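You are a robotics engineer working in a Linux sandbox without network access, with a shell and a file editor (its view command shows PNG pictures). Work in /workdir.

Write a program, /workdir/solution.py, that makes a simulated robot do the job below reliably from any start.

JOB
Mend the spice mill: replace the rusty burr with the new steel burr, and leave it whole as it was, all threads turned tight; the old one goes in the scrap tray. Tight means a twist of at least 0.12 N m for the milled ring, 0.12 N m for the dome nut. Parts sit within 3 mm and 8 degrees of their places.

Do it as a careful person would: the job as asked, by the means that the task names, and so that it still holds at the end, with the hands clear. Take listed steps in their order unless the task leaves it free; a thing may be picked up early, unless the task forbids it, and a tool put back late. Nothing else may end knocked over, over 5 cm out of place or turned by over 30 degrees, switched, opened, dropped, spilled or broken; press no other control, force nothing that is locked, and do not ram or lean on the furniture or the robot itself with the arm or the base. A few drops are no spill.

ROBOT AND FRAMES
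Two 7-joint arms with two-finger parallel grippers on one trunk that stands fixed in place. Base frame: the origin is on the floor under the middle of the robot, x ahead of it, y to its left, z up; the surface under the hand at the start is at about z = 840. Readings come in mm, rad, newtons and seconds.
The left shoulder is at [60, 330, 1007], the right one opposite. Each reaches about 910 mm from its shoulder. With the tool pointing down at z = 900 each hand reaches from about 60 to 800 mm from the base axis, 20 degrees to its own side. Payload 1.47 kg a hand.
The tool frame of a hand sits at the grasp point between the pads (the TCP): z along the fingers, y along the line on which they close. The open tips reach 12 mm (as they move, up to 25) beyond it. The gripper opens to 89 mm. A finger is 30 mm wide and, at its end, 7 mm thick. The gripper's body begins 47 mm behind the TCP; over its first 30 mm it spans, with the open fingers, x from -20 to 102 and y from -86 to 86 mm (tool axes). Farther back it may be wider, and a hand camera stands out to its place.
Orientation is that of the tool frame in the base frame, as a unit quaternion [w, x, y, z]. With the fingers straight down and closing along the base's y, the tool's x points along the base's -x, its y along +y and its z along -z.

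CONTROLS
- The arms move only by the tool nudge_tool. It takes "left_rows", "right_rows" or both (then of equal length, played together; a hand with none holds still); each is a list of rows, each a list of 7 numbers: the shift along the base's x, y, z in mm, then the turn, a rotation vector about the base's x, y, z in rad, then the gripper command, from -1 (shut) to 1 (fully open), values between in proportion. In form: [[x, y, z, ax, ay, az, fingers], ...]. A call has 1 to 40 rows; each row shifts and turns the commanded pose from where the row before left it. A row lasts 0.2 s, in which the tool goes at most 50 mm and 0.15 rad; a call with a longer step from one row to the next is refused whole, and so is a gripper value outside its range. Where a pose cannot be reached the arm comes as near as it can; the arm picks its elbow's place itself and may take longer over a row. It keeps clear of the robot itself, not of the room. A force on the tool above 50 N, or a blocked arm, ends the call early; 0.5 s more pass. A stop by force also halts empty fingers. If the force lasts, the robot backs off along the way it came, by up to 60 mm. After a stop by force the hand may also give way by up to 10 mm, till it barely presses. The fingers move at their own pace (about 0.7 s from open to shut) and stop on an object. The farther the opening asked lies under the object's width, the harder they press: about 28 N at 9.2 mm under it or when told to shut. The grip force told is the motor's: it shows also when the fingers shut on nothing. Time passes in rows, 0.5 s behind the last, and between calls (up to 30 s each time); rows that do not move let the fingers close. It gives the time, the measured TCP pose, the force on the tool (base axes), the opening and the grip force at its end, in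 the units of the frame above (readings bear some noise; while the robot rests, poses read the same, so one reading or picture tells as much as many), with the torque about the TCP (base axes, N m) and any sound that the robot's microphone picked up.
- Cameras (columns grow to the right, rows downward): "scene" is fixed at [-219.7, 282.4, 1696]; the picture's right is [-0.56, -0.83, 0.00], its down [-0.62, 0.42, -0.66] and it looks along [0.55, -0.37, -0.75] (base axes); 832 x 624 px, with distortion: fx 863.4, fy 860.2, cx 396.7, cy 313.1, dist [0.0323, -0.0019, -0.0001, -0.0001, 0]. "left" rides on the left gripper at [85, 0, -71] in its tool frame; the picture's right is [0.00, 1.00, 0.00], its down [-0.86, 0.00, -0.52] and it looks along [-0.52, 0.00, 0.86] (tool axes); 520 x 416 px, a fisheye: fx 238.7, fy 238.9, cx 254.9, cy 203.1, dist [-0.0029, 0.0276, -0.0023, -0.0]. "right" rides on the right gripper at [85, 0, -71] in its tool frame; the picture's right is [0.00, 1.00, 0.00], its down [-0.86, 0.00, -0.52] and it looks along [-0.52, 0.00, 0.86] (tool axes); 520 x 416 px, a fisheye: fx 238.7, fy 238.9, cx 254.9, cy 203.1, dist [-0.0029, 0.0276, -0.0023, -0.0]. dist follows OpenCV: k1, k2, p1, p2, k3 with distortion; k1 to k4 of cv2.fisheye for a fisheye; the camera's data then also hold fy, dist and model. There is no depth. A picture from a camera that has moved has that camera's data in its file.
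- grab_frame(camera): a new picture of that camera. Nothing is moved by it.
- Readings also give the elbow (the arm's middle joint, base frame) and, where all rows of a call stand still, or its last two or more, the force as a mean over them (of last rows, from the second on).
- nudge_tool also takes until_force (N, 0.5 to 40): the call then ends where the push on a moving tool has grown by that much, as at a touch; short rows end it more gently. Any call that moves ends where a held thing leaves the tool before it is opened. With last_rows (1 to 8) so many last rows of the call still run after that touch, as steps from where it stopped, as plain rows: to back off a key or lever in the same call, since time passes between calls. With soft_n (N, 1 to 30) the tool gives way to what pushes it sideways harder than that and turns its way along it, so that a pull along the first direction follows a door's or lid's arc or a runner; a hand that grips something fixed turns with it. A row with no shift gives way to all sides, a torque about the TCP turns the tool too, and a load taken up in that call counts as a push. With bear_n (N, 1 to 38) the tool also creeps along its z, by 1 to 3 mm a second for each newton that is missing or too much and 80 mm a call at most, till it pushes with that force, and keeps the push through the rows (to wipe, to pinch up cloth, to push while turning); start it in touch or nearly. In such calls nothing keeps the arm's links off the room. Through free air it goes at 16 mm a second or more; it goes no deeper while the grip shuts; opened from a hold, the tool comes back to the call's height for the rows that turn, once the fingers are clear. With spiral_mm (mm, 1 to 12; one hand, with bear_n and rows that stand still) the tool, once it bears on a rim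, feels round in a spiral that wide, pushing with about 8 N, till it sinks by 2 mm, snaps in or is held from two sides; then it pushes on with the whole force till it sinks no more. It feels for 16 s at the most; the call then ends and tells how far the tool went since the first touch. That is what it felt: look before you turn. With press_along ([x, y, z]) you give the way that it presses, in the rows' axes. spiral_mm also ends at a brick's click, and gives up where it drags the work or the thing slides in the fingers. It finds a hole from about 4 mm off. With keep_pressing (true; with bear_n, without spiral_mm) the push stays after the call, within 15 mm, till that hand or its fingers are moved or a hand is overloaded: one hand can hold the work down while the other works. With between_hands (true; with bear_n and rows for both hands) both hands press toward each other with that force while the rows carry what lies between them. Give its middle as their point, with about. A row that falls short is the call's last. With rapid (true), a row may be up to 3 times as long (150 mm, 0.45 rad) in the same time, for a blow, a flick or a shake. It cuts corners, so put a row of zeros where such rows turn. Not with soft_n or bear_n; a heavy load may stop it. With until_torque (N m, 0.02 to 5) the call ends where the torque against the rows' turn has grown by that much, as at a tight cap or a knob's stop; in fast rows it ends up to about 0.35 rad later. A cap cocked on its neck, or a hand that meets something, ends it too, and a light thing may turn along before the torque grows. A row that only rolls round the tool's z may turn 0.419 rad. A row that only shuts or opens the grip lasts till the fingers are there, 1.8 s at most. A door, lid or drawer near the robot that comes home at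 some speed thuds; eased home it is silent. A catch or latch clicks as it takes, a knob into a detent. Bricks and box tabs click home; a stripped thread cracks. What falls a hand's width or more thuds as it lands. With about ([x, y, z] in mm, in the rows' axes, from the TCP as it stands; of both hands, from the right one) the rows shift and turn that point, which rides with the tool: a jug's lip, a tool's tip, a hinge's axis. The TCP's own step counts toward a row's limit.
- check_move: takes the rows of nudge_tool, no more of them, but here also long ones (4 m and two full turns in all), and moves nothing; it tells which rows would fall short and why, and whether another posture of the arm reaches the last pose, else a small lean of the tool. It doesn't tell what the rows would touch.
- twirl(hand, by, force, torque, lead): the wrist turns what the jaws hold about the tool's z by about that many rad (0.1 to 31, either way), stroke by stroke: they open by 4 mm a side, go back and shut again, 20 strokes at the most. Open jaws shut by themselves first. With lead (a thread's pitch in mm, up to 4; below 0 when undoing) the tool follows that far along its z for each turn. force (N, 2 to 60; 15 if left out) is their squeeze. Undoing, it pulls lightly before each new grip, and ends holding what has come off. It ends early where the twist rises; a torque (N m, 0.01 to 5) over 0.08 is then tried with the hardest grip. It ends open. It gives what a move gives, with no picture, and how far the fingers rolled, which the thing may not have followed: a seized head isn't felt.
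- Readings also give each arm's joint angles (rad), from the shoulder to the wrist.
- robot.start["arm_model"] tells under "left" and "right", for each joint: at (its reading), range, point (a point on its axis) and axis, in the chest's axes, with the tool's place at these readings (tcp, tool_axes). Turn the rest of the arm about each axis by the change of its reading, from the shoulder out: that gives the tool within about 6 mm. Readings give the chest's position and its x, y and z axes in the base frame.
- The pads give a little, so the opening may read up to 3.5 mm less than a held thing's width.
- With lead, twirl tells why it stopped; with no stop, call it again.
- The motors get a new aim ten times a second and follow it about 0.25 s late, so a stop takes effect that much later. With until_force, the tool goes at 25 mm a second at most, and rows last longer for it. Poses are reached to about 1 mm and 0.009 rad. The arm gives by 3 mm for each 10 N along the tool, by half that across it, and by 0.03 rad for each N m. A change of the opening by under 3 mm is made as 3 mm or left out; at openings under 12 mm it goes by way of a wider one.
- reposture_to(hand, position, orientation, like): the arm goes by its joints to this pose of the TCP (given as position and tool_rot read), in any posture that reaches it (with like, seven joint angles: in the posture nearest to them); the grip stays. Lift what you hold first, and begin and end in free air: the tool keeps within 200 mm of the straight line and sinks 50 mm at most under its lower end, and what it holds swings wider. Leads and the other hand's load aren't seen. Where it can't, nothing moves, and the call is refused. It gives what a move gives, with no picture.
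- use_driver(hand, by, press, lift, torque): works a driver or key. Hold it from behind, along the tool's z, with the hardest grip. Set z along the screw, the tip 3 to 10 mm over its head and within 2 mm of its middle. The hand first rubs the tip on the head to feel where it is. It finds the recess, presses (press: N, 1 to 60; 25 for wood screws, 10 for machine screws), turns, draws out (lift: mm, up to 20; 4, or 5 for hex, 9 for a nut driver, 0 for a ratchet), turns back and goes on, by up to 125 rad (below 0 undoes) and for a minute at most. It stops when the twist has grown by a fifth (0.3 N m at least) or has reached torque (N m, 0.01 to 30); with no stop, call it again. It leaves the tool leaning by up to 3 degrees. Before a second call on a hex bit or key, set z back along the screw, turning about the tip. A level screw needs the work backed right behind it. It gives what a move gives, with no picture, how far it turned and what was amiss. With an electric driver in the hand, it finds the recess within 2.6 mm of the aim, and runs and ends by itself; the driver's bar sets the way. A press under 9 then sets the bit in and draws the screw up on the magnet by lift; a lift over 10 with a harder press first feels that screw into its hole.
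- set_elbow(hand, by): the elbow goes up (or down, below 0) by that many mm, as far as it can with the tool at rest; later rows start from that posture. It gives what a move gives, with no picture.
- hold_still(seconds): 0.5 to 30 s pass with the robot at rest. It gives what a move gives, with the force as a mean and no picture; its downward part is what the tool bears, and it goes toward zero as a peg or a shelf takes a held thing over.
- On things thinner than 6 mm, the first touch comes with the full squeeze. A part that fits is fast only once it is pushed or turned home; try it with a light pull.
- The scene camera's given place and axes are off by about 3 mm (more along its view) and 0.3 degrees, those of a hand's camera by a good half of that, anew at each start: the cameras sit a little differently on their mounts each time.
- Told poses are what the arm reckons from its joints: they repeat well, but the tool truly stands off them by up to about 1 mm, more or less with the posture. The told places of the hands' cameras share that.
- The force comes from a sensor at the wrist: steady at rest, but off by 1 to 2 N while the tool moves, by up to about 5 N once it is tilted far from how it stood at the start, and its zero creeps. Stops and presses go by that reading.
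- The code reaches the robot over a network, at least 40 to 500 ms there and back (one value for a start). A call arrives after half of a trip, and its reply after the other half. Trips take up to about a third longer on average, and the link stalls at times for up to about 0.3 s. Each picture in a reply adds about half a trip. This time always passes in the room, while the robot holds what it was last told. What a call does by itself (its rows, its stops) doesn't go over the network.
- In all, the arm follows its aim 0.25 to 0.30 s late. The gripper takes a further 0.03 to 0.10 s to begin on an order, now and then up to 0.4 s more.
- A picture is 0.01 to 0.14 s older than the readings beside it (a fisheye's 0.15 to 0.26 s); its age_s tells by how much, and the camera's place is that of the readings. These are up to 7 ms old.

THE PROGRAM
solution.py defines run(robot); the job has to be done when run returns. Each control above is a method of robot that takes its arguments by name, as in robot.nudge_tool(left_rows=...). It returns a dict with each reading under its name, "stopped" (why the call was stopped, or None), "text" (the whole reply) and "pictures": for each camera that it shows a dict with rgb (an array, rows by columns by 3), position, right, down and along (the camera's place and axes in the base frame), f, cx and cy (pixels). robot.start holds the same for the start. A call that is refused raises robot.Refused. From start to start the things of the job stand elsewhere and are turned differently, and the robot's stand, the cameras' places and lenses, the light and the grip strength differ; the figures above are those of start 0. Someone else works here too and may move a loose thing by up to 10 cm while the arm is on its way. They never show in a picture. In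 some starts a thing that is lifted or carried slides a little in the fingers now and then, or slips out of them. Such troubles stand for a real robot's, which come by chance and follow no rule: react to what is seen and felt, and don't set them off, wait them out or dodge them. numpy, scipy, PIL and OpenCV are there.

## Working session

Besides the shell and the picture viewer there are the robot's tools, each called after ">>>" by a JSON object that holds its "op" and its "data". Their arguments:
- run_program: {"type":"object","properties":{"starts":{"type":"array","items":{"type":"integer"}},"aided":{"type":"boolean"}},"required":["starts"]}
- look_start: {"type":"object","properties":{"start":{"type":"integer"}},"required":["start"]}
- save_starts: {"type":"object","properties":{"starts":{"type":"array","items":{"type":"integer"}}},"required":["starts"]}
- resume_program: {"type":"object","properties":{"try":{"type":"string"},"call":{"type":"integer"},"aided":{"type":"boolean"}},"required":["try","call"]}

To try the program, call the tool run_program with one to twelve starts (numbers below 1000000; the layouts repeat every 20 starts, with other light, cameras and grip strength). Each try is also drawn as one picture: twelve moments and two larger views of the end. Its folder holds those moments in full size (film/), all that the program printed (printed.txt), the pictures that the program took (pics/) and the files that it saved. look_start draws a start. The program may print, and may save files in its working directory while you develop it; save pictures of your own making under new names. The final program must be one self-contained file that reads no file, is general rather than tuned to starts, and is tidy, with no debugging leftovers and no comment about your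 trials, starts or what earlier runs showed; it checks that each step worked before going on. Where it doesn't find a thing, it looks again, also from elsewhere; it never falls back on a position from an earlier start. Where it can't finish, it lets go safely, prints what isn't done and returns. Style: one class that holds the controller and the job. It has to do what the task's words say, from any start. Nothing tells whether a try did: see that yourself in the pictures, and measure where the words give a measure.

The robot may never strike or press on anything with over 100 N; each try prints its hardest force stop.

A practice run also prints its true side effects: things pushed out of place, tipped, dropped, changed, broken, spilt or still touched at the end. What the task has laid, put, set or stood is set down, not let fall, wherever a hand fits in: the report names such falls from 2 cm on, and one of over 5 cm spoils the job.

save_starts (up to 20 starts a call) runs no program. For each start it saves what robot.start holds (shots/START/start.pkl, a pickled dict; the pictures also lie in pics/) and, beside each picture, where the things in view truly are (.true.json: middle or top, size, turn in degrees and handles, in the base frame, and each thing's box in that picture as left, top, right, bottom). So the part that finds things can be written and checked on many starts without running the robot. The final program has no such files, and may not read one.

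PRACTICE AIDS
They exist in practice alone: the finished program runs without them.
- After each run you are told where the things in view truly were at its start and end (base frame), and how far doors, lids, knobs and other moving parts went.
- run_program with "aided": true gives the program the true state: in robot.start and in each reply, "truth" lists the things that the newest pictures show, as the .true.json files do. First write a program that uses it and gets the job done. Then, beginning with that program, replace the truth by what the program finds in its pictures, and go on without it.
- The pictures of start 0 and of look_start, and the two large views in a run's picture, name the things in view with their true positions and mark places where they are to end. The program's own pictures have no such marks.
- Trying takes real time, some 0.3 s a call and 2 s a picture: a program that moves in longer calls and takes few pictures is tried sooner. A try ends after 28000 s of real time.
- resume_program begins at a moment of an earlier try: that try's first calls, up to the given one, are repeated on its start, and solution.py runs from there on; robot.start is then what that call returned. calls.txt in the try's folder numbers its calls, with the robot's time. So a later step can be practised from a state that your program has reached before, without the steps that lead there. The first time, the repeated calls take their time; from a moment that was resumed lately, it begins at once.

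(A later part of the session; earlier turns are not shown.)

>>> {"op": "run_program", "data": {"starts": [36,26,27,28,29,30,31,33], "aided": true}}

```text
start 36: the program ran to its end; ended at 1002 s after 572 calls; force stops 0; side effects: none; picture: runs/026_start36/film.png
truly, at the start (base frame, mm): new steel burr middle [389.0, -198.0, 855.0], turned -144.0 degrees; brass spacer middle [370.0, -80.0, 950.0], turned -90.0 degrees; mill hopper middle [370.0, -80.0, 943.0], turned -90.0 degrees; mill crank middle [370.0, -112.0, 1002.0], turned -90.0 degrees; milled ring middle [370.0, -80.0, 981.0], turned -90.0 degrees; dome nut middle [370.0, -80.0, 1007.0], turned -90.0 degrees; rusty burr middle [370.0, -80.0, 924.0], turned -90.0 degrees; scrap top [420.0, 90.0, 844.0], turned -90.0 degrees; spice mill base middle [370.0, -80.0, 923.0], turned -90.0 degrees; scrap tray middle [420.0, 90.0, 851.0], turned -90.0 degrees; walnut middle [602.0, 52.0, 857.0], turned -166.0 degrees; spice mill leaflet middle [320.0, -375.0, 840.0], turned -90.0 degrees; walnut middle [630.0, 104.0, 857.0], turned 86.0 degrees; nut bowl middle [630.0, 70.0, 859.0], turned 90.0 degrees; walnut middle [645.0, 62.0, 859.0], turned -31.0 degrees
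truly, at the end (base frame, mm): new steel burr middle [370.0, -80.0, 924.0], turned 125.0 degrees; brass spacer middle [370.0, -80.0, 950.0], turned -154.0 degrees; mill hopper middle [370.0, -80.0, 943.0], turned -89.0 degrees; mill crank middle [370.0, -112.0, 1002.0], turned -90.0 degrees; milled ring middle [370.0, -80.0, 981.0], turned 150.0 degrees; dome nut middle [370.0, -80.0, 1007.0], turned 147.0 degrees; rusty burr middle [419.0, 90.0, 858.0], turned -90.0 degrees; scrap top [420.0, 90.0, 844.0], turned -90.0 degrees; spice mill base middle [370.0, -80.0, 923.0], turned -90.0 degrees; scrap tray middle [420.0, 90.0, 851.0], turned -90.0 degrees; walnut middle [602.0, 52.0, 857.0], turned -166.0 degrees; nut bowl middle [630.0, 70.0, 859.0], turned 90.0 degrees; walnut middle [645.0, 62.0, 859.0], turned -31.0 degrees; spice mill leaflet middle [320.0, -375.0, 840.0], turned -90.0 degrees; walnut middle [630.0, 104.0, 857.0], turned 86.0 degrees
spiral 307; spiral 309; spiral 311; spiral 313; spiral 315; the brass spacer slipped out of the fingers; taking it again
spiral 430; spiral 507; The mill is whole again with the steel burr; the rusty burr is in the scrap tray.
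END 1001.6 572 gf 24.7

start 26: the program ran to its end; ended at 951 s after 471 calls; force stops 0; side effects: none; picture: runs/026_start26/film.png
truly, at the start (base frame, mm): new steel burr middle [240.0, 48.0, 854.0], turned -150.0 degrees; brass spacer middle [370.0, -30.0, 950.0], turned -90.0 degrees; mill hopper middle [370.0, -30.0, 943.0], turned -90.0 degrees; mill crank middle [370.0, -62.0, 1002.0], turned -90.0 degrees; milled ring middle [370.0, -30.0, 981.0], turned -90.0 degrees; dome nut middle [370.0, -30.0, 1007.0], turned -90.0 degrees; rusty burr middle [370.0, -30.0, 924.0], turned -90.0 degrees; scrap top [346.0, 125.0, 844.0], turned 87.0 degrees; scrap tray middle [346.0, 125.0, 851.0], turned 87.0 degrees; spice mill base middle [370.0, -30.0, 923.0], turned -90.0 degrees
truly, at the end (base frame, mm): new steel burr middle [370.0, -30.0, 924.0], turned -149.0 degrees; brass spacer middle [370.0, -30.0, 950.0], turned -90.0 degrees; mill hopper middle [370.0, -30.0, 943.0], turned -90.0 degrees; mill crank middle [371.0, -62.0, 1002.0], turned -88.0 degrees; milled ring middle [370.0, -30.0, 981.0], turned 174.0 degrees; dome nut middle [370.0, -30.0, 1007.0], turned 166.0 degrees; rusty burr middle [347.0, 126.0, 858.0], turned -90.0 degrees; scrap top [346.0, 125.0, 844.0], turned 87.0 degrees; spice mill base middle [370.0, -30.0, 923.0], turned -90.0 degrees; scrap tray middle [346.0, 125.0, 851.0], turned 87.0 degrees; walnut middle [602.0, 102.0, 857.0], turned -166.0 degrees; nut bowl middle [630.0, 120.0, 859.0], turned 90.0 degrees; walnut middle [645.0, 112.0, 859.0], turned -31.0 degrees; spice mill leaflet middle [320.0, -325.0, 840.0], turned -90.0 degrees; walnut middle [630.0, 154.0, 857.0], turned 86.0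 degrees
the milled ring slipped out of the fingers; taking it again
spiral 406; The mill is whole again with the steel burr; the rusty burr is in the scrap tray.
END 950.4 471 gf 28.7

start 27: the program ran to its end; ended at 1149 s after 612 calls; force stops 1, the hardest at 50 N; side effects: none; picture: runs/026_start27/film.png
truly, at the start (base frame, mm): new steel burr middle [252.0, 162.0, 854.0], turned -138.0 degrees; brass spacer middle [370.0, -30.0, 950.0], turned -90.0 degrees; mill hopper middle [370.0, -30.0, 943.0], turned -90.0 degrees; mill crank middle [370.0, -63.0, 1002.0], turned -90.0 degrees; milled ring middle [370.0, -30.0, 981.0], turned -90.0 degrees; dome nut middle [370.0, -30.0, 1007.0], turned -90.0 degrees; rusty burr middle [370.0, -30.0, 924.0], turned -90.0 degrees; scrap top [368.0, 115.0, 844.0], turned 153.0 degrees; spice mill base middle [370.0, -30.0, 923.0], turned -90.0 degrees; scrap tray middle [368.0, 115.0, 851.0], turned 153.0 degrees; spice mill leaflet middle [320.0, -325.0, 840.0], turned -90.0 degrees; walnut middle [602.0, 102.0, 857.0], turned -166.0 degrees; nut bowl middle [630.0, 120.0, 859.0], turned 90.0 degrees; walnut middle [645.0, 111.0, 859.0], turned -31.0 degrees
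truly, at the end (base frame, mm): new steel burr middle [370.0, -30.0, 924.0], turned -138.0 degrees; brass spacer middle [370.0, -30.0, 950.0], turned -90.0 degrees; mill hopper middle [370.0, -30.0, 943.0], turned -90.0 degrees; mill crank middle [352.0, 454.0, 851.0], turned -38.0 degrees; milled ring middle [370.0, -30.0, 981.0], turned 177.0 degrees; dome nut middle [471.0, 182.0, 850.0], turned 4.0 degrees; rusty burr middle [366.0, 113.0, 858.0], turned -90.0 degrees; scrap top [368.0, 115.0, 844.0], turned 153.0 degrees; orange half middle [600.0, 475.0, 871.0], turned 90.0 degrees; orange half middle [600.0, 385.0, 871.0], turned 90.0 degrees; fruit board middle [600.0, 430.0, 847.0], turned 94.0 degrees; scrap tray middle [368.0, 115.0, 851.0], turned 153.0 degrees
the crank sticks on the spindle; taking it again
spiral 308; the crank slipped out of the fingers; taking it again
Stopped, as the fingers get no hold of the crank. Not done: fit the crank; fit the dome nut.
END 1148.5 612 gf 28.6

start 28: the program ran to its end; ended at 936 s after 451 calls; force stops 0; side effects: none; picture: runs/026_start28/film.png
truly, at the start (base frame, mm): new steel burr middle [521.0, 126.0, 854.0], turned 156.0 degrees; brass spacer middle [470.0, 20.0, 950.0], turned -90.0 degrees; mill hopper middle [470.0, 20.0, 943.0], turned -90.0 degrees; mill crank middle [470.0, -12.0, 1002.0], turned -90.0 degrees; milled ring middle [470.0, 20.0, 981.0], turned -90.0 degrees; dome nut middle [470.0, 20.0, 1007.0], turned -90.0 degrees; rusty burr middle [470.0, 20.0, 924.0], turned -90.0 degrees; scrap top [442.0, 227.0, 844.0], turned 30.0 degrees; scrap tray middle [442.0, 227.0, 851.0], turned 30.0 degrees; spice mill base middle [470.0, 20.0, 923.0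], turned -90.0 degrees
truly, at the end (base frame, mm): new steel burr middle [469.0, 20.0, 924.0], turned 156.0 degrees; brass spacer middle [470.0, 21.0, 950.0], turned -91.0 degrees; mill hopper middle [470.0, 20.0, 943.0], turned -90.0 degrees; mill crank middle [468.0, -12.0, 1002.0], turned -93.0 degrees; milled ring middle [470.0, 20.0, 981.0], turned 148.0 degrees; dome nut middle [470.0, 20.0, 1007.0], turned 98.0 degrees; rusty burr middle [442.0, 227.0, 858.0], turned -90.0 degrees; scrap top [442.0, 227.0, 844.0], turned 30.0 degrees; spice mill base middle [470.0, 20.0, 923.0], turned -90.0 degrees; scrap tray middle [442.0, 227.0, 851.0], turned 30.0 degrees; walnut middle [702.0, 152.0, 857.0], turned -166.0 degrees; nut bowl middle [730.0, 170.0, 859.0], turned 90.0 degrees; walnut middle [745.0, 162.0, 859.0], turned -31.0 degrees; spice mill leaflet middle [415.0, -267.0, 840.0], turned -91.0 degrees; walnut middle [730.0, 204.0, 857.0], turned 86.0 degrees
spiral 258; spiral 283; spiral 384; spiral 407; The mill is whole again with the steel burr; the rusty burr is in the scrap tray.
END 936.2 451 gf 27.7

start 29: the program ran to its end; ended at 955 s after 447 calls; force stops 0; side effects: none; picture: runs/026_start29/film.png
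truly, at the start (base frame, mm): new steel burr middle [306.0, 70.0, 854.0], turned 19.0 degrees; brass spacer middle [420.0, -130.0, 950.0], turned -90.0 degrees; mill hopper middle [420.0, -130.0, 943.0], turned -90.0 degrees; mill crank middle [420.0, -162.0, 1002.0], turned -90.0 degrees; milled ring middle [420.0, -130.0, 981.0], turned -90.0 degrees; dome nut middle [420.0, -130.0, 1007.0], turned -90.0 degrees; rusty burr middle [420.0, -130.0, 924.0], turned -90.0 degrees; scrap top [470.0, 40.0, 844.0], turned -90.0 degrees; spice mill base middle [420.0, -130.0, 923.0], turned -90.0 degrees; scrap tray middle [470.0, 40.0, 851.0], turned -90.0 degrees; walnut middle [652.0, 2.0, 857.0], turned -166.0 degrees
truly, at the end (base frame, mm): new steel burr middle [420.0, -128.0, 924.0], turned 18.0 degrees; brass spacer middle [420.0, -129.0, 950.0], turned -90.0 degrees; mill hopper middle [420.0, -129.0, 943.0], turned -90.0 degrees; mill crank middle [420.0, -161.0, 1002.0], turned -90.0 degrees; milled ring middle [420.0, -129.0, 981.0], turned 73.0 degrees; dome nut middle [420.0, -129.0, 1007.0], turned 94.0 degrees; rusty burr middle [470.0, 40.0, 858.0], turned -90.0 degrees; scrap top [470.0, 40.0, 844.0], turned -90.0 degrees; spice mill base middle [420.0, -129.0, 923.0], turned -90.0 degrees; scrap tray middle [470.0, 40.0, 851.0], turned -90.0 degrees; walnut middle [652.0, 2.0, 857.0], turned -166.0 degrees; nut bowl middle [680.0, 20.0, 859.0], turned 90.0 degrees; spice mill leaflet middle [366.0, -410.0, 840.0], turned -90.0 degrees; walnut middle [695.0, 12.0, 859.0], turned -31.0 degrees; walnut middle [680.0, 54.0, 857.0], turned 86.0 degrees
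spiral 251; spiral 275; spiral 301; spiral 403; The mill is whole again with the steel burr; the rusty burr is in the scrap tray.
END 955.0 447 gf 28.6

start 30: the program ran to its end; ended at 1566 s after 923 calls; force stops 0; side effects: none; picture: runs/026_start30/film.png
truly, at the start (base frame, mm): new steel burr middle [331.0, 52.0, 854.0], turned 102.0 degrees; brass spacer middle [420.0, -80.0, 950.0], turned -90.0 degrees; mill hopper middle [420.0, -80.0, 943.0], turned -90.0 degrees; mill crank middle [420.0, -112.0, 1002.0], turned -90.0 degrees; milled ring middle [420.0, -80.0, 981.0], turned -90.0 degrees; dome nut middle [420.0, -80.0, 1007.0], turned -90.0 degrees; rusty burr middle [420.0, -80.0, 924.0], turned -90.0 degrees; scrap top [470.0, 90.0, 844.0], turned -90.0 degrees; spice mill base middle [420.0, -80.0, 923.0], turned -90.0 degrees; scrap tray middle [470.0, 90.0, 851.0], turned -90.0 degrees; spice mill leaflet middle [370.0, -375.0, 840.0], turned -90.0 degrees; walnut middle [652.0, 52.0, 857.0], turned -166.0 degrees; walnut middle [680.0, 104.0, 857.0], turned 86.0 degrees
truly, at the end (base frame, mm): new steel burr middle [419.0, -79.0, 924.0], turned 102.0 degrees; brass spacer middle [420.0, -80.0, 950.0], turned -90.0 degrees; mill hopper middle [420.0, -80.0, 943.0], turned -90.0 degrees; mill crank middle [421.0, -113.0, 1001.0], turned -89.0 degrees; milled ring middle [420.0, -80.0, 981.0], turned 135.0 degrees; dome nut middle [400.0, 201.0, 850.0], turned -94.0 degrees; rusty burr middle [470.0, 91.0, 858.0], turned -95.0 degrees; scrap top [470.0, 90.0, 844.0], turned -90.0 degrees; scrap tray middle [470.0, 90.0, 851.0], turned -90.0 degrees; spice mill base middle [420.0, -80.0, 923.0], turned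 -90.0 degrees; orange half middle [650.0, 335.0, 871.0], turned 90.0 degrees; walnut middle [652.0, 52.0, 857.0], turned -166.0 degrees; walnut middle [680.0, 104.0, 857.0], turned 86.0 degrees; nut bowl middle [680.0, 70.0, 859.0], turned 90.0 degrees; fruit board middle [650.0, 380.0, 847.0], turned 94.0 degrees; walnut middle [695.0, 62.0, 859.0], turned -31.0 degrees
spiral 252; spiral 277; spiral 302; spiral 384; the dome nut slipped out of the fingers; taking it again
the dome nut slipped out of the fingers; taking it again
Stopped, as the fingers get no hold of the dome nut. Not done: fit the dome nut.
END 1565.8 923 gf 25.8

start 31: the program ran to its end; ended at 849 s after 461 calls; force stops 0; side effects: none; picture: runs/026_start31/film.png
truly, at the start (base frame, mm): new steel burr middle [310.0, 32.0, 854.0], turned -99.0 degrees; brass spacer middle [370.0, -80.0, 950.0], turned -90.0 degrees; mill hopper middle [370.0, -80.0, 943.0], turned -90.0 degrees; mill crank middle [370.0, -112.0, 1002.0], turned -90.0 degrees; milled ring middle [370.0, -80.0, 981.0], turned -90.0 degrees; dome nut middle [370.0, -80.0, 1007.0], turned -90.0 degrees; rusty burr middle [370.0, -80.0, 924.0], turned -90.0 degrees; scrap top [420.0, 90.0, 844.0], turned -90.0 degrees; scrap tray middle [420.0, 90.0, 851.0], turned -90.0 degrees; spice mill base middle [370.0, -80.0, 923.0], turned -90.0 degrees; walnut middle [602.0, 52.0, 857.0], turned -166.0 degrees; walnut middle [630.0, 104.0, 857.0], turned 86.0 degrees; nut bowl middle [630.0, 70.0, 859.0], turned 90.0 degrees; spice mill leaflet middle [319.0, -372.0, 840.0], turned -92.0 degrees; walnut middle [645.0, 62.0, 859.0], turned -31.0 degrees
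truly, at the end (base frame, mm): new steel burr middle [371.0, -79.0, 924.0], turned -100.0 degrees; brass spacer middle [370.0, -79.0, 950.0], turned -91.0 degrees; mill hopper middle [371.0, -79.0, 943.0], turned -90.0 degrees; mill crank middle [369.0, -112.0, 1002.0], turned -93.0 degrees; milled ring middle [370.0, -79.0, 981.0], turned 84.0 degrees; dome nut middle [370.0, -79.0, 1007.0], turned 145.0 degrees; rusty burr middle [421.0, 91.0, 858.0], turned -90.0 degrees; scrap top [420.0, 90.0, 844.0], turned -90.0 degrees; spice mill base middle [370.0, -79.0, 923.0], turned -90.0 degrees; scrap tray middle [420.0, 90.0, 851.0], turned -90.0 degrees; walnut middle [602.0, 52.0, 857.0], turned -166.0 degrees; nut bowl middle [630.0, 70.0, 859.0], turned 90.0 degrees; walnut middle [645.0, 62.0, 859.0], turned -31.0 degrees; spice mill leaflet middle [319.0, -372.0, 840.0], turned -92.0 degrees; walnut middle [630.0, 104.0, 857.0], turned 86.0 degrees
the crank sticks on the spindle; taking it again
spiral 286; spiral 396; The mill is whole again with the steel burr; the rusty burr is in the scrap tray.
END 848.6 461 gf 28.7

start 33: the program ran to its end; ended at 895 s after 454 calls; force stops 0; side effects: none; picture: runs/026_start33/film.png
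truly, at the start (base frame, mm): new steel burr middle [291.0, 219.0, 854.0], turned -46.0 degrees; brass spacer middle [370.0, -30.0, 950.0], turned -90.0 degrees; mill hopper middle [370.0, -30.0, 943.0], turned -90.0 degrees; mill crank middle [370.0, -63.0, 1002.0], turned -90.0 degrees; milled ring middle [370.0, -30.0, 981.0], turned -90.0 degrees; dome nut middle [370.0, -30.0, 1007.0], turned -90.0 degrees; rusty burr middle [370.0, -30.0, 924.0], turned -90.0 degrees; scrap top [420.0, 140.0, 844.0], turned -90.0 degrees; scrap tray middle [420.0, 140.0, 851.0], turned -90.0 degrees; spice mill base middle [370.0, -30.0, 923.0], turned -90.0 degrees; walnut middle [602.0, 102.0, 857.0], turned -166.0 degrees; walnut middle [630.0, 153.0, 857.0], turned 86.0 degrees; spice mill leaflet middle [320.0, -325.0, 840.0], turned -90.0 degrees; nut bowl middle [630.0, 120.0, 859.0], turned 90.0 degrees; walnut middle [645.0, 111.0, 859.0], turned -31.0 degrees; orange half middle [600.0, 385.0, 871.0], turned 90.0 degrees
truly, at the end (base frame, mm): new steel burr middle [370.0, -31.0, 924.0], turned -47.0 degrees; brass spacer middle [370.0, -31.0, 950.0], turned -90.0 degrees; mill hopper middle [370.0, -30.0, 943.0], turned -91.0 degrees; mill crank middle [369.0, -63.0, 1002.0], turned -92.0 degrees; milled ring middle [370.0, -30.0, 981.0], turned 168.0 degrees; dome nut middle [370.0, -30.0, 1007.0], turned 172.0 degrees; rusty burr middle [420.0, 138.0, 858.0], turned -90.0 degrees; scrap top [420.0, 140.0, 844.0], turned -90.0 degrees; spice mill base middle [370.0, -30.0, 923.0], turned -90.0 degrees; scrap tray middle [420.0, 140.0, 851.0], turned -90.0 degrees; walnut middle [602.0, 102.0, 857.0], turned -166.0 degrees; nut bowl middle [630.0, 120.0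, 859.0], turned 90.0 degrees; walnut middle [645.0, 111.0, 859.0], turned -31.0 degrees; spice mill leaflet middle [320.0, -325.0, 840.0], turned -90.0 degrees; walnut middle [630.0, 153.0, 857.0], turned 86.0 degrees
spiral 376; The mill is whole again with the steel burr; the rusty burr is in the scrap tray.
END 894.8 454 gf 20.6
```

```bash
cd /workdir/work/v2; python summ.py 026; cd /workdir/runs; n=$(grep -n 'sticks' 026_start27/log.txt | head -1 | cut -d: -f1); sed -n "$((n-24)),$((n+32))p" 026_start27/log.txt | grep -v '^  File\|^    [a-z~^]' | cut -c1-230
```

```text
026_start26 tight ['0.30/1', '0.15/4'] Fmax (6.8, '353', 'on_thread<start_thread') inspect misses 1
026_start27 tight ['0.24/2'] Fmax (6.0, '61', 'stroke<unscrew') inspect misses 1; False: lift_off
026_start28 tight ['0.25/1', '0.18/4'] Fmax (5.4, '407', 'thread_onto_spindle<fit') 
026_start29 tight ['0.35/1', '0.15/4'] Fmax (6.4, '328', 'on_thread<start_thread') 
026_start30 tight ['0.20/4'] Fmax (7.3, '329', 'on_thread<start_thread') inspect misses 8
026_start31 tight ['0.28/1', '0.18/4'] Fmax (9.2, '340', 'on_thread<start_thread') False: lift_off
026_start33 tight ['0.23/1', '0.13/4', '0.14/4'] Fmax (6.7, '322', 'on_thread<start_thread') False: tighten
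026_start36 tight ['0.29/1', '0.11/4'] Fmax (6.4, '309', 'thread_onto_spindle<fit') inspect misses 2; False: thread_onto_spindlesed: invalid option -- '2'
Usage: sed [OPTION]... {script-only-if-no-other-script} [input-file]...

  -n, --quiet, --silent
                 suppress automatic printing of pattern space
      --debug
                 annotate program execution
  -e script, --expression=script
                 add the script to the commands to be executed
  -f script-file, --file=script-file
                 add the contents of script-file to the commands to be executed
  --follow-symlinks
                 follow symlinks when processing in place
  -i[SUFFIX], --in-place[=SUFFIX]
                 edit files in place (makes backup if SUFFIX supplied)
  -l N, --line-length=N
                 specify the desired line-wrap length for the 'l' command
  --posix
                 disable all GNU extensions.
  -E, -r, --regexp-extended
                 use extended regular expressions in the script
                 (for portability use POSIX -E).
  -s, --separate
                 consider files as separate rather than as a single,
                 continuous long stream.
      --sandbox
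                 operate in sandbox mode (disable e/r/w commands).
  -u, --unbuffered
                 load minimal amounts of data from the input files and flush
                 the output buffers more often
  -z, --null-data
                 separate lines by NUL characters
      --help     display this help and exit
      --version  output version information and exit

If no -e, --expression, -f, or --file option is given, then the first
non-option argument is taken as the sed script to interpret.  All
remaining arguments are names of input files; if no input files are
specified, then the standard input is read.

GNU sed home page: <https://www.gnu.org/software/sed/>.
General help using GNU software: <https://www.gnu.org/gethelp/>.
```

```bash
cd /workdir/runs; for s in 27 31; do f=026_start$s/log.txt; n=$(grep -n 'lift_off -> False' $f | head -1 | cut -d: -f1); sed -n "$((n-12)),$((n+22))p" $f | cut -c1-210; echo; done
```

```text
87 179.2 unwind<take p 350.1 100.7 1141.1 F 0.1 0.2 0.1 tz 0.01 w 88.8 q 0.85 -0.85 
88 181.5 travel<mill_from_above p 370.2 -29.2 1077.3 F -0.1 -0.2 0.0 tz -0.01 w 60.1 q 0.89 -0.71 
89 183.3 mill_from_above<watch_mill p 369.3 -29.9 1077.6 F -0.0 -0.1 -0.1 tz -0.01 w 60.1 q 0.89 -0.71 
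90 183.3 PIC 11 mill_from_above<watch_mill<locate
   ## mill_from_above [369.8 -29.7] -> [pic S(0.75 [369.4 -29.6 910. ] h90.0 t0)] axis [369.8 -29.7] TRUE [370, -30] y-90 t0 z840 
   ## locate crank -> S(0.47 [369.8 -29.7 986. ] h-90.0 t0) axis [369.8 -29.7] TRUE [370, -63] y-89 t6 z980 
91 187.1 travel<grip p 369.5 -30.1 1030.6 F 0.2 0.2 0.2 tz 0.0 w 32.0 q 0.89 -0.71 
92 188.6 grip<take p 369.7 -30.1 1012.8 F 0.1 -0.2 0.3 tz 0.0 w 32.0 q 0.88 -0.71 
93 190.0 shut_on<grip p 369.9 -29.9 1012.7 F 0.8 -0.2 0.2 tz 0.0 w 18.2 q 0.88 -0.71 
   ## grip crank S(0.47 [369.8 -29.7 986. ] h-90.0 t0) [1.57] -> True axis [369.8 -29.7] TRUE [370, -63] y-89 t5 z981 
94 191.3 lift_off<take p 369.9 -30.0 1012.5 F 0.3 0.0 0.1 tz 0.0 w 18.2 q 0.88 -0.71 stopped in row 3: FORCE
95 192.2 lift_off<take p 369.9 -29.9 1012.5 F 0.2 0.0 0.1 tz 0.0 w 18.2 q 0.88 -0.71 
   ## lift_off -> False axis [369.8 -29.7] TRUE [370, -63] y-89 t4 z982 
96 194.6 after_slip<carry p 369.5 -29.2 1013.2 F 0.0 -0.1 0.0 tz 0.0 w 32.0 q 0.88 -0.71 
97 196.1 after_slip<carry p 369.5 -29.4 1067.6 F 0.2 0.0 -0.3 tz 0.0 w 32.0 q 0.87 -0.71 
   ## after_slip -> None axis [369.8 -29.7] TRUE [370, -30] y-90 t0 z840 
98 197.1 travel<mill_from_above p 369.4 -29.2 1077.8 F 0.1 -0.2 0.0 tz -0.01 w 60.1 q 0.87 -0.71 
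99 198.2 mill_from_above<watch_mill p 369.4 -29.2 1077.5 F 0.2 -0.2 -0.2 tz 0.0 w 60.1 q 0.87 -0.71 
100 198.2 PIC 12 mill_from_above<watch_mill<locate
   ## mill_from_above [369.8 -29.7] -> [pic S(0.74 [369.7 -29.7 910. ] h90.0 t0)] axis [369.8 -29.7] TRUE [370, -30] y-90 t0 z840 
   ## locate crank -> S(0.47 [369.8 -29.7 986. ] h-90.0 t0) axis [369.8 -29.7] TRUE [371, -63] y-89 t5 z981 
101 201.8 travel<grip p 369.3 -29.5 1031.4 F -0.1 -0.2 0.0 tz 0.01 w 32.0 q 0.87 -0.71 
102 203.4 grip<take p 369.2 -29.2 1013.4 F 0.0 -0.3 0.0 tz 0.0 w 32.0 q 0.86 -0.71 
103 204.3 centre<grip p 369.6 -30.3 1013.4 F -0.2 -0.2 0.0 tz 0.0 w 32.0 q 0.86 -0.71 
104 205.2 centre<grip p 369.6 -30.3 1013.6 F -0.1 -0.1 0.1 tz 0.01 w 32.0 q 0.86 -0.71 
105 206.6 shut_on<grip p 369.9 -30.3 1013.5 F 0.5 -0.2 0.0 tz 0.01 w 18.2 q 0.86 -0.71 
   ## grip crank S(0.47 [369.8 -29.7 986. ] h-90.0 t0) [1.57] -> True axis [369.8 -29.7] TRUE [371, -63] y-89 t5 z981 
106 208.7 lift_off<take p 370.0 -29.5 1043.9 F 0.0 -0.1 -0.7 tz 0.0 w 18.2 q 0.86 -0.71 
   ## lift_off -> True axis [369.8 -29.7] TRUE [371, -62] y-89 t5 z1011 
107 209.7 rise<travel p 370.0 -29.4 1055.3 F 0.1 -0.3 -0.7 tz 0.0 w 18.2 q 0.86 -0.71 
108 213.1 travel<set_down p 378.9 279.9 1054.8 F 0.2 -0.3 -0.4 tz 0.0 w 18.2 q 0.62 -1.22 
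109 215.3 travel<set_down p 379.3 279.9 900.4 F 0.3 -0.3 0.2 tz 0.01 w 18.2 q 0.62 -1.22 
110 216.8 set_down<park p 379.0 279.8 881.4 F 0.1 -0.3 -0.4 tz 0.01 w 18.2 q 0.63 -1.22 
111 219.5 set_down<park p 379.4 279.6 866.0 F 0.0 0.0 0.4 tz 0.01 w 18.2 q 0.63 -1.23 stopped in row 10: FORCE
112 220.7 release<set_down p 379.3 279.5 866.0 F 0.2 -0.3 0.0 tz 0.0 w 30.0 q 0.63 -1.22 

89 166.6 travel<mill_from_above p 369.5 -79.3 1078.4 F -0.2 0.1 0.6 tz -0.01 w 60.0 q 0.91 -0.64 
90 167.6 mill_from_above<watch_mill p 369.2 -78.4 1077.5 F 0.2 0.1 0.4 tz -0.01 w 60.0 q 0.9 -0.64 
91 167.6 PIC 11 mill_from_above<watch_mill<locate
   ## mill_from_above [369.9 -79.8] -> [pic S(0.70 [370.  -79.6 910. ] h90.0 t0)] axis [369.9 -79.8] TRUE [370, -80] y-90 t0 z840 
   ## locate crank -> S(0.43 [369.9 -79.8 986. ] h-89.3 t0) axis [369.9 -79.8] TRUE [370, -113] y-89 t6 z980 
92 170.8 travel<grip p 369.5 -79.0 1031.1 F 0.3 0.0 0.6 tz -0.02 w 32.0 q 0.9 -0.63 
93 171.7 centre<grip p 370.0 -79.6 1031.5 F 0.2 0.0 0.4 tz -0.01 w 32.0 q 0.9 -0.63 
94 173.1 grip<take p 369.9 -79.4 1012.8 F 0.3 0.1 0.3 tz -0.01 w 32.0 q 0.9 -0.63 
95 174.3 shut_on<grip p 370.0 -79.3 1013.0 F 0.4 0.1 0.4 tz 0.0 w 18.0 q 0.9 -0.63 
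   ## grip crank S(0.43 [369.9 -79.8 986. ] h-89.3 t0) [1.58] -> True axis [369.9 -79.8] TRUE [370, -113] y-90 t5 z981 
96 175.4 lift_off<take p 370.0 -79.4 1012.9 F 0.3 -0.1 0.2 tz -0.01 w 18.0 q 0.9 -0.63 stopped in row 3: FORCE
97 176.2 lift_off<take p 370.1 -79.4 1012.6 F -1.3 2.6 0.8 tz -0.01 w 18.0 q 0.9 -0.63 
   ## lift_off -> False axis [369.9 -79.8] TRUE [370, -113] y-90 t5 z981 
98 178.4 after_slip<carry p 369.7 -80.8 1012.7 F 0.0 0.1 0.2 tz -0.02 w 32.0 q 0.9 -0.63 
99 179.8 after_slip<carry p 369.6 -80.7 1066.9 F 0.3 0.1 0.2 tz -0.02 w 32.0 q 0.89 -0.62 
   ## after_slip -> None axis [369.9 -79.8] TRUE [370, -80] y-90 t0 z840 
100 181.2 travel<mill_from_above p 369.9 -79.8 1077.8 F 0.0 0.1 0.0 tz -0.02 w 60.0 q 0.88 -0.65 
101 182.2 mill_from_above<watch_mill p 369.8 -79.8 1077.8 F 0.0 0.0 0.0 tz -0.02 w 60.0 q 0.88 -0.65 
102 182.2 PIC 12 mill_from_above<watch_mill<locate
   ## mill_from_above [369.9 -79.8] -> [pic S(0.70 [370.1 -79.7 910. ] h90.0 t0)] axis [369.9 -79.8] TRUE [370, -80] y-90 t0 z840 
   ## locate crank -> S(0.47 [369.9 -79.8 986. ] h-89.3 t0) axis [369.9 -79.8] TRUE [371, -113] y-89 t5 z981 
103 186.0 travel<grip p 369.8 -79.7 1031.2 F 0.2 0.5 0.7 tz -0.01 w 32.0 q 0.88 -0.64 
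104 187.4 grip<take p 369.8 -79.6 1013.0 F 0.2 0.1 0.4 tz -0.01 w 32.0 q 0.88 -0.64 
105 188.8 shut_on<grip p 369.8 -79.5 1012.9 F 0.3 -0.1 0.4 tz -0.01 w 18.0 q 0.88 -0.63 
   ## grip crank S(0.47 [369.9 -79.8 986. ] h-89.3 t0) [1.58] -> True axis [369.9 -79.8] TRUE [371, -113] y-89 t5 z981 
106 190.9 lift_off<take p 370.3 -79.8 1044.1 F 0.5 0.2 -0.3 tz 0.0 w 18.0 q 0.87 -0.63 
   ## lift_off -> True axis [369.9 -79.8] TRUE [371, -114] y-89 t5 z1012 
107 191.7 rise<travel p 370.1 -79.4 1055.3 F 0.1 0.2 -0.4 tz -0.02 w 18.0 q 0.87 -0.63 
108 195.3 travel<set_down p 369.2 260.5 1054.9 F 0.1 0.1 -0.1 tz -0.01 w 18.0 q 0.62 -1.16 
109 197.3 travel<set_down p 369.6 260.8 899.3 F 0.2 0.0 0.2 tz -0.02 w 18.0 q 0.62 -1.16 
110 198.7 set_down<park p 369.5 260.5 880.8 F -0.1 0.0 -0.2 tz -0.01 w 18.0 q 0.62 -1.17 
111 201.3 set_down<park p 369.8 260.3 865.8 F -0.3 0.0 1.1 tz -0.02 w 18.0 q 0.62 -1.18 stopped in row 10: FORCE
112 202.9 release<set_down p 369.8 260.3 865.7 F 0.0 -0.1 0.5 tz -0.01 w 30.0 q 0.62 -1.17 
113 203.9 set_down<park p 370.1 260.3 906.1 F 0.4 -0.2 0.2 tz -0.02 w 30.0 q 0.61 -1.16 
   ## set_down [369.9 260.2 840. ] 1.58 0.00 -> True axis [369.9 -79.8] TRUE [370, -80] y-90 t0 z840 
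```

```bash
cd /workdir/runs; grep -c 'lift_off -> False' 019*/log.txt 020*/log.txt | tr '\n' ' '; echo; grep -h '## locate crank' 019*/log.txt 020*/log.txt 026*/log.txt | grep -o 'TRUE.*z9..' | awk '{print $5}' | sort | uniq -c; f=026_start27/log.txt; n=$(grep -n 'after_slip<' $f | sed -n 3p | cut -d: -f1); sed -n "$((n-8)),$((n+75))p" $f | grep -v 'stance\|centre<\|rise<\|unwind' | cut -c1-200
```

```text
019_start12/log.txt:0 019_start14/log.txt:0 019_start15/log.txt:0 019_start16/log.txt:0 019_start17/log.txt:0 019_start18/log.txt:0 019_start19/log.txt:0 019_start21/log.txt:0 020_start12/log.txt:0 020_start16/log.txt:0 020_start17/log.txt:0 020_start18/log.txt:0 020_start22/log.txt:0 020_start23/log.txt:0 020_start24/log.txt:0 020_start25/log.txt:0 
      2 t5
     22 t6
   ## locate crank -> S(0.69 [378.7 279.  840. ] h-88.7 t0) axis [369.9 -29.6] TRUE [380, 248] y-89 t0 z840 
376 732.7 travel<grip p 378.8 279.2 884.8 F 0.4 -0.1 0.2 tz 0.0 w 32.0 q 0.67 -1.19 
377 734.2 grip<take p 379.0 279.3 866.7 F 0.4 -0.1 0.3 tz 0.02 w 32.0 q 0.67 -1.19 
378 736.0 shut_on<grip p 379.0 279.3 866.8 F 0.3 -0.1 0.4 tz 0.0 w 18.2 q 0.67 -1.19 
   ## grip crank S(0.69 [378.7 279.  840. ] h-88.7 t0) [1.59] -> True axis [369.9 -29.6] TRUE [380, 248] y-89 t0 z840 
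379 737.3 pick_up<take p 379.5 279.4 887.1 F 0.5 -0.2 0.1 tz 0.0 w 18.2 q 0.66 -1.19 
381 741.0 after_slip<carry p 378.4 279.2 983.4 F 0.5 -0.1 0.2 tz 0.0 w 32.0 q 0.68 -1.16 
382 742.8 after_slip<carry p 377.8 279.2 1054.6 F 0.2 0.0 0.1 tz 0.0 w 32.0 q 0.68 -1.17 
   ## after_slip -> None axis [369.9 -29.6] TRUE [370, -30] y-90 t0 z840 
384 744.1 travel<peer_at p 378.3 279.3 981.6 F 0.3 0.1 0.2 tz 0.0 w 88.8 q 0.66 -1.18 
385 745.2 peer_at<inspect p 378.2 278.8 982.1 F 0.4 -0.1 0.3 tz 0.0 w 88.8 q 0.66 -1.18 
386 745.2 PIC 32 peer_at<inspect<find
389 753.0 travel<peer_at p 425.3 292.7 1054.6 F 1.0 -0.2 0.5 tz 0.01 w 88.8 q 0.7 -1.27 
390 754.6 travel<peer_at p 425.2 292.8 916.0 F 0.3 -0.1 -0.1 tz 0.02 w 88.8 q 0.68 -1.29 
391 755.7 peer_at<inspect p 425.2 292.4 916.5 F 0.5 -0.1 0.3 tz 0.0 w 88.8 q 0.68 -1.29 
392 755.7 PIC 33 peer_at<inspect<find
394 764.2 travel<peer_at p 439.5 290.5 916.4 F 0.6 0.0 0.4 tz 0.0 w 88.8 q 0.7 -1.32 
395 765.4 peer_at<inspect p 439.3 290.6 916.4 F 0.4 0.0 0.4 tz 0.01 w 88.8 q 0.7 -1.32 
396 765.4 PIC 34 peer_at<inspect<find
   ## inspect crank [378.4 278.9] False -> S(0.65 [434.  294.1 849. ] h-119.3 t86) axis [369.9 -29.6] TRUE [433, 259] y-120 t78 z834 
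   ## locate crank -> S(0.65 [434.  294.1 849. ] h-119.3 t86) axis [369.9 -29.6] TRUE [433, 259] y-120 t78 z834 
399 776.9 travel<overviews p 350.2 320.1 1139.2 F 0.7 0.3 -0.2 tz 0.01 w 88.8 q 0.65 -1.25 
400 778.0 overviews<free_spots p 350.0 320.2 1139.4 F 0.5 -0.1 0.3 tz 0.0 w 88.8 q 0.65 -1.25 
401 778.0 PIC 35 overviews<free_spots<stand_up
   ## free_spots crank -> [[289.9 280.4 840. ] [329.9 310.4 840. ] [289.9 340.4 840. ] [349.9 360.4 840. ]] axis [369.9 -29.6] TRUE [433, 259] y-120 t78 z834 
404 781.5 travel<stand_up p 437.1 257.4 1055.0 F 0.1 0.0 0.1 tz 0.02 w 88.8 q 0.48 -0.25 
405 783.1 travel<stand_up p 437.1 257.3 908.2 F 0.3 -0.2 0.5 tz 0.02 w 88.8 q 0.46 -0.24 
406 785.4 stand_up<take p 436.8 257.1 868.0 F 0.2 -0.1 0.4 tz 0.03 w 88.8 q 0.45 -0.25 
407 787.1 shut_on<stand_up p 436.7 257.3 868.8 F 0.4 -0.2 1.3 tz 0.03 w 21.4 q 0.45 -0.25 
408 788.9 stand_up<take p 436.6 257.3 868.7 F 0.4 0.1 0.4 tz 0.03 w 88.8 q 0.45 -0.25 
   ## stand_up crank S(0.65 [434.  294.1 849. ] h-119.3 t86) -> None axis [369.9 -29.6] TRUE [442, 288] y-111 t78 z834 
413 796.7 travel<peer_at p 438.9 290.7 1055.0 F 1.0 0.0 0.2 tz -0.01 w 88.8 q 0.66 -1.32 
414 797.8 travel<peer_at p 439.6 290.7 983.0 F 0.2 -0.1 0.5 tz 0.01 w 88.8 q 0.67 -1.31 
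415 799.0 peer_at<inspect p 439.3 290.7 983.0 F 0.4 0.1 0.2 tz 0.01 w 88.8 q 0.67 -1.31 
416 799.0 PIC 36 peer_at<inspect<find
419 805.3 travel<peer_at p 442.9 319.5 1055.3 F 0.6 -0.1 -0.1 tz 0.01 w 88.8 q 0.65 -1.37 
420 806.8 travel<peer_at p 443.2 320.5 917.0 F 0.4 0.1 0.0 tz 0.01 w 88.8 q 0.63 -1.4 
421 807.9 peer_at<inspect p 443.1 320.1 917.3 F 0.6 0.0 0.3 tz 0.01 w 88.8 q 0.63 -1.4 
422 807.9 PIC 37 peer_at<inspect<find
   ## inspect crank [439.2 291.1] False -> S(0.74 [437.7 322.4 849.9] h-110.2 t88) axis [369.9 -29.6] TRUE [442, 288] y-111 t78 z834 
   ## locate crank -> S(0.74 [437.7 322.4 849.9] h-110.2 t88) axis [369.9 -29.6] TRUE [442, 288] y-111 t78 z834 
425 818.7 travel<overviews p 350.4 320.1 1140.1 F 0.8 0.2 -0.1 tz 0.02 w 88.8 q 0.63 -1.26 
426 819.9 overviews<free_spots p 350.7 320.1 1140.0 F 0.6 0.1 0.2 tz 0.01 w 88.8 q 0.63 -1.26 
427 819.9 PIC 38 overviews<free_spots<stand_up
   ## free_spots crank -> [[289.9 280.4 840. ] [349.9 300.4 840. ] [309.9 330.4 840. ] [349.9 360.4 840. ]] axis [369.9 -29.6] TRUE [442, 288] y-111 t78 z834 
430 823.5 travel<stand_up p 447.5 285.6 1055.4 F 0.5 0.2 0.4 tz 0.03 w 88.8 q 0.41 -0.18 
431 825.0 travel<stand_up p 446.5 286.1 909.1 F 0.7 0.5 0.1 tz 0.06 w 88.8 q 0.39 -0.18 
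432 827.4 stand_up<take p 446.2 285.5 868.8 F 0.5 0.1 0.3 tz 0.04 w 88.8 q 0.39 -0.19 
433 829.5 shut_on<stand_up p 446.2 285.8 868.9 F 0.4 0.1 0.9 tz 0.03 w 21.4 q 0.39 -0.19 
434 831.3 stand_up<take p 446.3 285.7 868.9 F 0.4 0.2 0.2 tz 0.04 w 88.8 q 0.39 -0.19 
   ## stand_up crank S(0.74 [437.7 322.4 849.9] h-110.2 t88) -> None axis [369.9 -29.6] TRUE [446, 317] y-101 t78 z834 
439 839.5 travel<peer_at p 443.6 320.8 1054.5 F 0.5 0.1 0.1 tz 0.0 w 88.8 q 0.66 -1.36 
440 840.6 travel<peer_at p 443.8 320.9 982.3 F 0.6 0.0 0.9 tz 0.01 w 88.8 q 0.65 -1.38 
441 841.8 peer_at<inspect p 443.9 320.4 982.1 F 0.5 0.1 0.4 tz 0.01 w 88.8 q 0.65 -1.38 
442 841.8 PIC 39 peer_at<inspect<find
445 848.5 travel<peer_at p 441.5 349.4 1054.8 F 0.4 0.2 0.0 tz 0.01 w 88.8 q 0.65 -1.42 
446 850.0 travel<peer_at p 441.5 349.8 917.1 F 0.2 0.5 0.7 tz -0.01 w 88.8 q 0.63 -1.45 
447 851.1 peer_at<inspect p 441.3 349.9 917.2 F 0.4 0.2 0.2 tz 0.01 w 88.8 q 0.63 -1.45 
448 851.1 PIC 40 peer_at<inspect<find
   ## inspect crank [443.3 320.4] False -> S(0.74 [435.7 350.5 849.9] h-101.3 t88) axis [369.9 -29.6] TRUE [446, 317] y-101 t78 z834 
```

```bash
cd /workdir/runs; grep -n 'stopped' 026_start27/log.txt | grep -v FORCE | cut -c1-330; f=026_start30/log.txt; n=$(grep -n '## grip crank' $f | sed -n 2p | cut -d: -f1); sed -n "$((n)),$((n+72))p" $f | grep -v 'stance\|rise<\|unwind' | cut -c1-200
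```

```text
372:308 581.8 thread_onto_spindle<fit p 369.7 -29.1 993.2 F -0.0 0.7 1.8 tz 0.0 w 20.1 q 0.81 -0.72 the left tool went since the first touch: [-0.4, -0.1, -10.4] | stopped in row 4: it sank and bears again, or is held from two sides
429:357 708.0 stroke<screw_on p 370.0 -29.5 1002.1 F 0.7 -0.4 0.2 tz -0.05 w 31.7 q 0.44 -0.31 stopped in row 19: the torque grew by the amount asked
432:360 712.6 stroke<tighten p 369.9 -29.4 1002.0 F 0.4 -0.4 0.2 tz -0.08 w 31.7 q 0.44 -0.39 stopped in row 3: the torque grew by the amount asked
458:380 738.8 rise<travel p 378.4 279.2 983.4 F 0.4 -0.2 -0.1 tz 0.0 w 0.0 q 0.68 -1.16 stopped in row 5: the held thing left the tool
608:515 972.8 shut_on<stand_up p 443.7 376.1 873.4 F 0.5 -0.3 4.6 tz 0.04 w 35.3 q 0.21 0.01 stops so far: 1, the hardest at 50 N | stopped in row 1: the force on the tool passed its limit at 50 N (the readings are from after the stop)
   ## grip crank S(0.72 [400.2 260.9 840. ] h-89.5 t0) [1.58] -> True axis [419.9 -79.9] TRUE [400, 228] y-89 t0 z840 
378 782.9 pick_up<take p 400.6 260.7 887.6 F -0.7 -0.7 -1.4 tz 0.0 w 17.9 q 0.33 -1.32 
380 788.8 travel<fit p 420.4 -80.9 1055.2 F -0.8 -0.7 -1.6 tz 0.0 w 17.9 q 0.61 -0.67 
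381 789.9 travel<fit p 420.2 -80.4 1047.1 F -0.7 -0.7 -1.2 tz 0.0 w 17.9 q 0.61 -0.67 
382 791.6 fit<carry p 419.9 -80.6 1046.8 F -0.7 -0.8 -1.4 tz 0.01 w 17.9 q 0.61 -0.67 
383 794.1 thread_onto_spindle<fit p 420.1 -80.7 1032.8 F -0.9 -0.7 -1.3 tz 0.0 w 17.9 q 0.61 -0.67 stopped in row 9: FORCE
384 798.2 thread_onto_spindle<fit p 420.0 -79.7 1013.3 F -1.4 0.7 1.6 tz 0.01 w 17.9 q 0.6 -0.67 the left tool went since the first touch: [0.2, 1.1, -19.1] | stopped in row 4: it sank and bears again
385 799.6 thread_onto_spindle<fit p 420.2 -79.7 1013.2 F -0.6 -0.9 -0.5 tz 0.01 w 17.9 q 0.6 -0.68 stopped in row 3: FORCE
   ## thread_onto_spindle -> True axis [419.9 -79.9] TRUE [421, -113] y-89 t1 z985 
386 801.0 release<fit p 420.2 -79.7 1013.2 F -0.7 -0.8 -0.8 tz 0.0 w 30.1 q 0.6 -0.68 
387 802.6 fit<carry p 420.0 -79.1 1066.4 F -0.8 -0.7 -1.1 tz 0.0 w 30.1 q 0.6 -0.68 
388 804.4 travel<mill_from_above p 420.2 -79.4 1077.0 F -0.7 -0.8 -1.1 tz 0.0 w 60.2 q 0.61 -0.67 
389 805.8 mill_from_above<watch_mill p 420.2 -79.4 1077.0 F -0.7 -0.8 -1.0 tz 0.0 w 60.2 q 0.61 -0.67 
390 805.8 PIC 33 mill_from_above<watch_mill<fit
   ## mill_from_above [419.9 -79.9] -> [pic S(0.70 [420.5 -79.7 910. ] h90.0 t0)] axis [419.9 -79.9] TRUE [420, -80] y-90 t0 z840 
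   ## carry crank . -> None axis [419.9 -79.9] TRUE [421, -113] y-89 t6 z980 
392 809.2 travel<peer_at p 347.8 140.6 1066.9 F -0.8 -0.6 -1.1 tz 0.0 w 89.0 q 0.45 -1.03 
393 810.8 travel<peer_at p 347.3 140.5 923.8 F -1.1 -0.8 -1.1 tz 0.0 w 89.0 q 0.46 -1.02 
394 812.2 peer_at<inspect p 347.3 140.4 923.8 F -0.9 -0.8 -1.0 tz 0.0 w 89.0 q 0.46 -1.02 
395 812.2 PIC 34 peer_at<inspect<find
   ## inspect dome nut [347.6 140.2] True -> S(0.73 [346.9 140.4 840. ] h0.0 t0) axis [419.9 -79.9] TRUE [347, 139] y-25 t0 z840 
   ## locate dome nut -> S(0.73 [346.9 140.4 840. ] h0.0 t0) axis [419.9 -79.9] TRUE [347, 139] y-25 t0 z840 
397 814.2 travel<grip p 346.9 140.7 891.3 F -0.7 -0.9 -0.9 tz 0.0 w 36.5 q 0.46 -1.02 
398 816.1 grip<take p 346.9 141.3 866.3 F -0.7 -0.6 -1.0 tz 0.01 w 36.5 q 0.46 -1.02 
399 817.1 centre<grip p 346.5 140.0 866.6 F -0.8 -0.7 -1.0 tz 0.0 w 36.5 q 0.46 -1.02 
400 818.8 shut_on<grip p 346.4 140.0 866.4 F -0.8 -0.6 -1.0 tz 0.01 w 21.8 q 0.46 -1.02 
   ## grip dome nut S(0.73 [346.9 140.4 840. ] h0.0 t0) [1.57] -> True axis [419.9 -79.9] TRUE [346, 139] y-25 t0 z840 
401 820.6 pick_up<take p 347.2 139.5 886.5 F -0.8 -0.7 -0.8 tz -0.01 w 0.0 q 0.46 -1.02 stopped in row 3: the held thing left the tool
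402 822.9 after_slip<carry p 347.1 139.5 886.4 F -0.7 -0.6 -0.7 tz 0.0 w 35.8 q 0.46 -1.02 
403 826.4 after_slip<carry p 347.1 139.6 1067.7 F -1.0 -0.7 -1.1 tz -0.01 w 35.8 q 0.46 -1.02 
   ## after_slip -> None axis [419.9 -79.9] TRUE [420, -80] y-90 t0 z840 
405 828.0 travel<peer_at p 346.6 139.8 989.7 F -0.5 -0.6 -0.7 tz 0.0 w 89.0 q 0.46 -1.02 
406 829.4 peer_at<inspect p 346.5 140.0 989.7 F -0.7 -0.6 -1.1 tz 0.0 w 89.0 q 0.46 -1.02 
407 829.4 PIC 35 peer_at<inspect<find
409 831.9 travel<peer_at p 338.1 138.7 924.4 F -1.0 -0.7 -1.2 tz 0.0 w 89.0 q 0.47 -1.01 
410 833.2 peer_at<inspect p 338.3 138.5 924.4 F -0.8 -0.6 -1.1 tz 0.0 w 89.0 q 0.47 -1.01 
411 833.2 PIC 36 peer_at<inspect<find
   ## inspect dome nut [347.3 139.9] False -> S(0.56 [338.  133.7 858.4] h-120.8 t147) axis [419.9 -79.9] TRUE [337, 139] y-26 t0 z840 
   ## locate dome nut -> S(0.56 [338.  133.7 858.4] h-120.8 t147) axis [419.9 -79.9] TRUE [337, 139] y-26 t0 z840 
414 838.9 travel<overviews p 399.0 270.8 1140.6 F -0.9 -0.7 -0.9 tz -0.01 w 89.0 q 0.36 -1.33 
415 840.1 overviews<free_spots p 398.9 270.3 1140.4 F -0.9 -0.7 -0.9 tz 0.0 w 89.0 q 0.37 -1.33 
416 840.1 PIC 37 overviews<free_spots<stand_up
   ## free_spots dome nut -> [[399.9 200.1 840. ] [449.9 210.1 840. ] [349.9 210.1 840. ] [549.9 190.1 840. ]] axis [419.9 -79.9] TRUE [337, 139] y-26 t0 z840 
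419 843.9 travel<stand_up p 334.7 135.4 1067.5 F -0.6 -0.8 -0.9 tz 0.0 w 33.6 q 0.26 -0.05 
420 845.7 travel<stand_up p 335.0 135.5 908.9 F -0.9 -0.5 -0.9 tz -0.01 w 33.6 q 0.28 -0.04 
421 848.2 stand_up<take p 334.8 135.3 868.9 F -0.9 -0.4 -0.8 tz 0.0 w 33.6 q 0.27 -0.03 
422 849.6 shut_on<stand_up p 334.9 135.3 869.2 F -0.8 -0.4 -0.6 tz 0.0 w 21.1 q 0.27 -0.03 
423 851.1 pick_up<stand_up p 335.1 135.0 889.4 F -0.9 -0.7 -1.1 tz -0.01 w 21.1 q 0.28 -0.04 
425 856.2 travel<set_down p 399.9 201.8 1067.2 F -1.0 -0.6 -1.3 tz -0.01 w 21.1 q 0.4 -1.2 
426 858.5 travel<set_down p 399.9 201.6 901.2 F -0.9 -0.5 -1.3 tz 0.0 w 21.1 q 0.39 -1.2 
427 860.2 set_down<stand_up p 400.2 201.6 882.7 F -0.7 -0.6 -1.2 tz 0.0 w 21.1 q 0.39 -1.2 
428 862.8 set_down<stand_up p 399.4 201.7 869.2 F -0.5 -0.7 -0.7 tz -0.01 w 21.1 q 0.39 -1.2 stopped in row 9: FORCE
429 864.1 release<set_down p 399.4 201.8 869.1 F -0.8 -0.6 -0.8 tz -0.01 w 33.6 q 0.39 -1.2 
430 865.4 set_down<stand_up p 399.4 201.6 909.6 F -1.0 -0.8 -0.6 tz 0.0 w 33.6 q 0.39 -1.2 
   ## set_down [399.9 200.1 840. ] 1.57 0 -> True axis [419.9 -79.9] TRUE [420, -80] y-90 t0 z840 
   ## stand_up dome nut S(0.56 [338.  133.7 858.4] h-120.8 t147) -> None axis [419.9 -79.9] TRUE [399, 201] y-83 t0 z840 
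432 867.0 travel<peer_at p 399.1 200.6 988.6 F -0.7 -0.6 -1.2 tz 0.0 w 89.0 q 0.39 -1.2 
433 868.3 peer_at<inspect p 399.3 200.6 988.7 F -0.8 -0.5 -0.9 tz 0.0 w 89.0 q 0.39 -1.2 
434 868.3 PIC 38 peer_at<inspect<find
436 870.9 travel<peer_at p 399.8 201.4 923.3 F -1.0 -0.5 -1.0 tz 0.0 w 89.0 q 0.39 -1.2 
437 872.4 peer_at<inspect p 399.8 201.4 923.7 F -0.9 -0.6 -0.8 tz 0.0 w 89.0 q 0.39 -1.2 
438 872.4 PIC 39 peer_at<inspect<find
```

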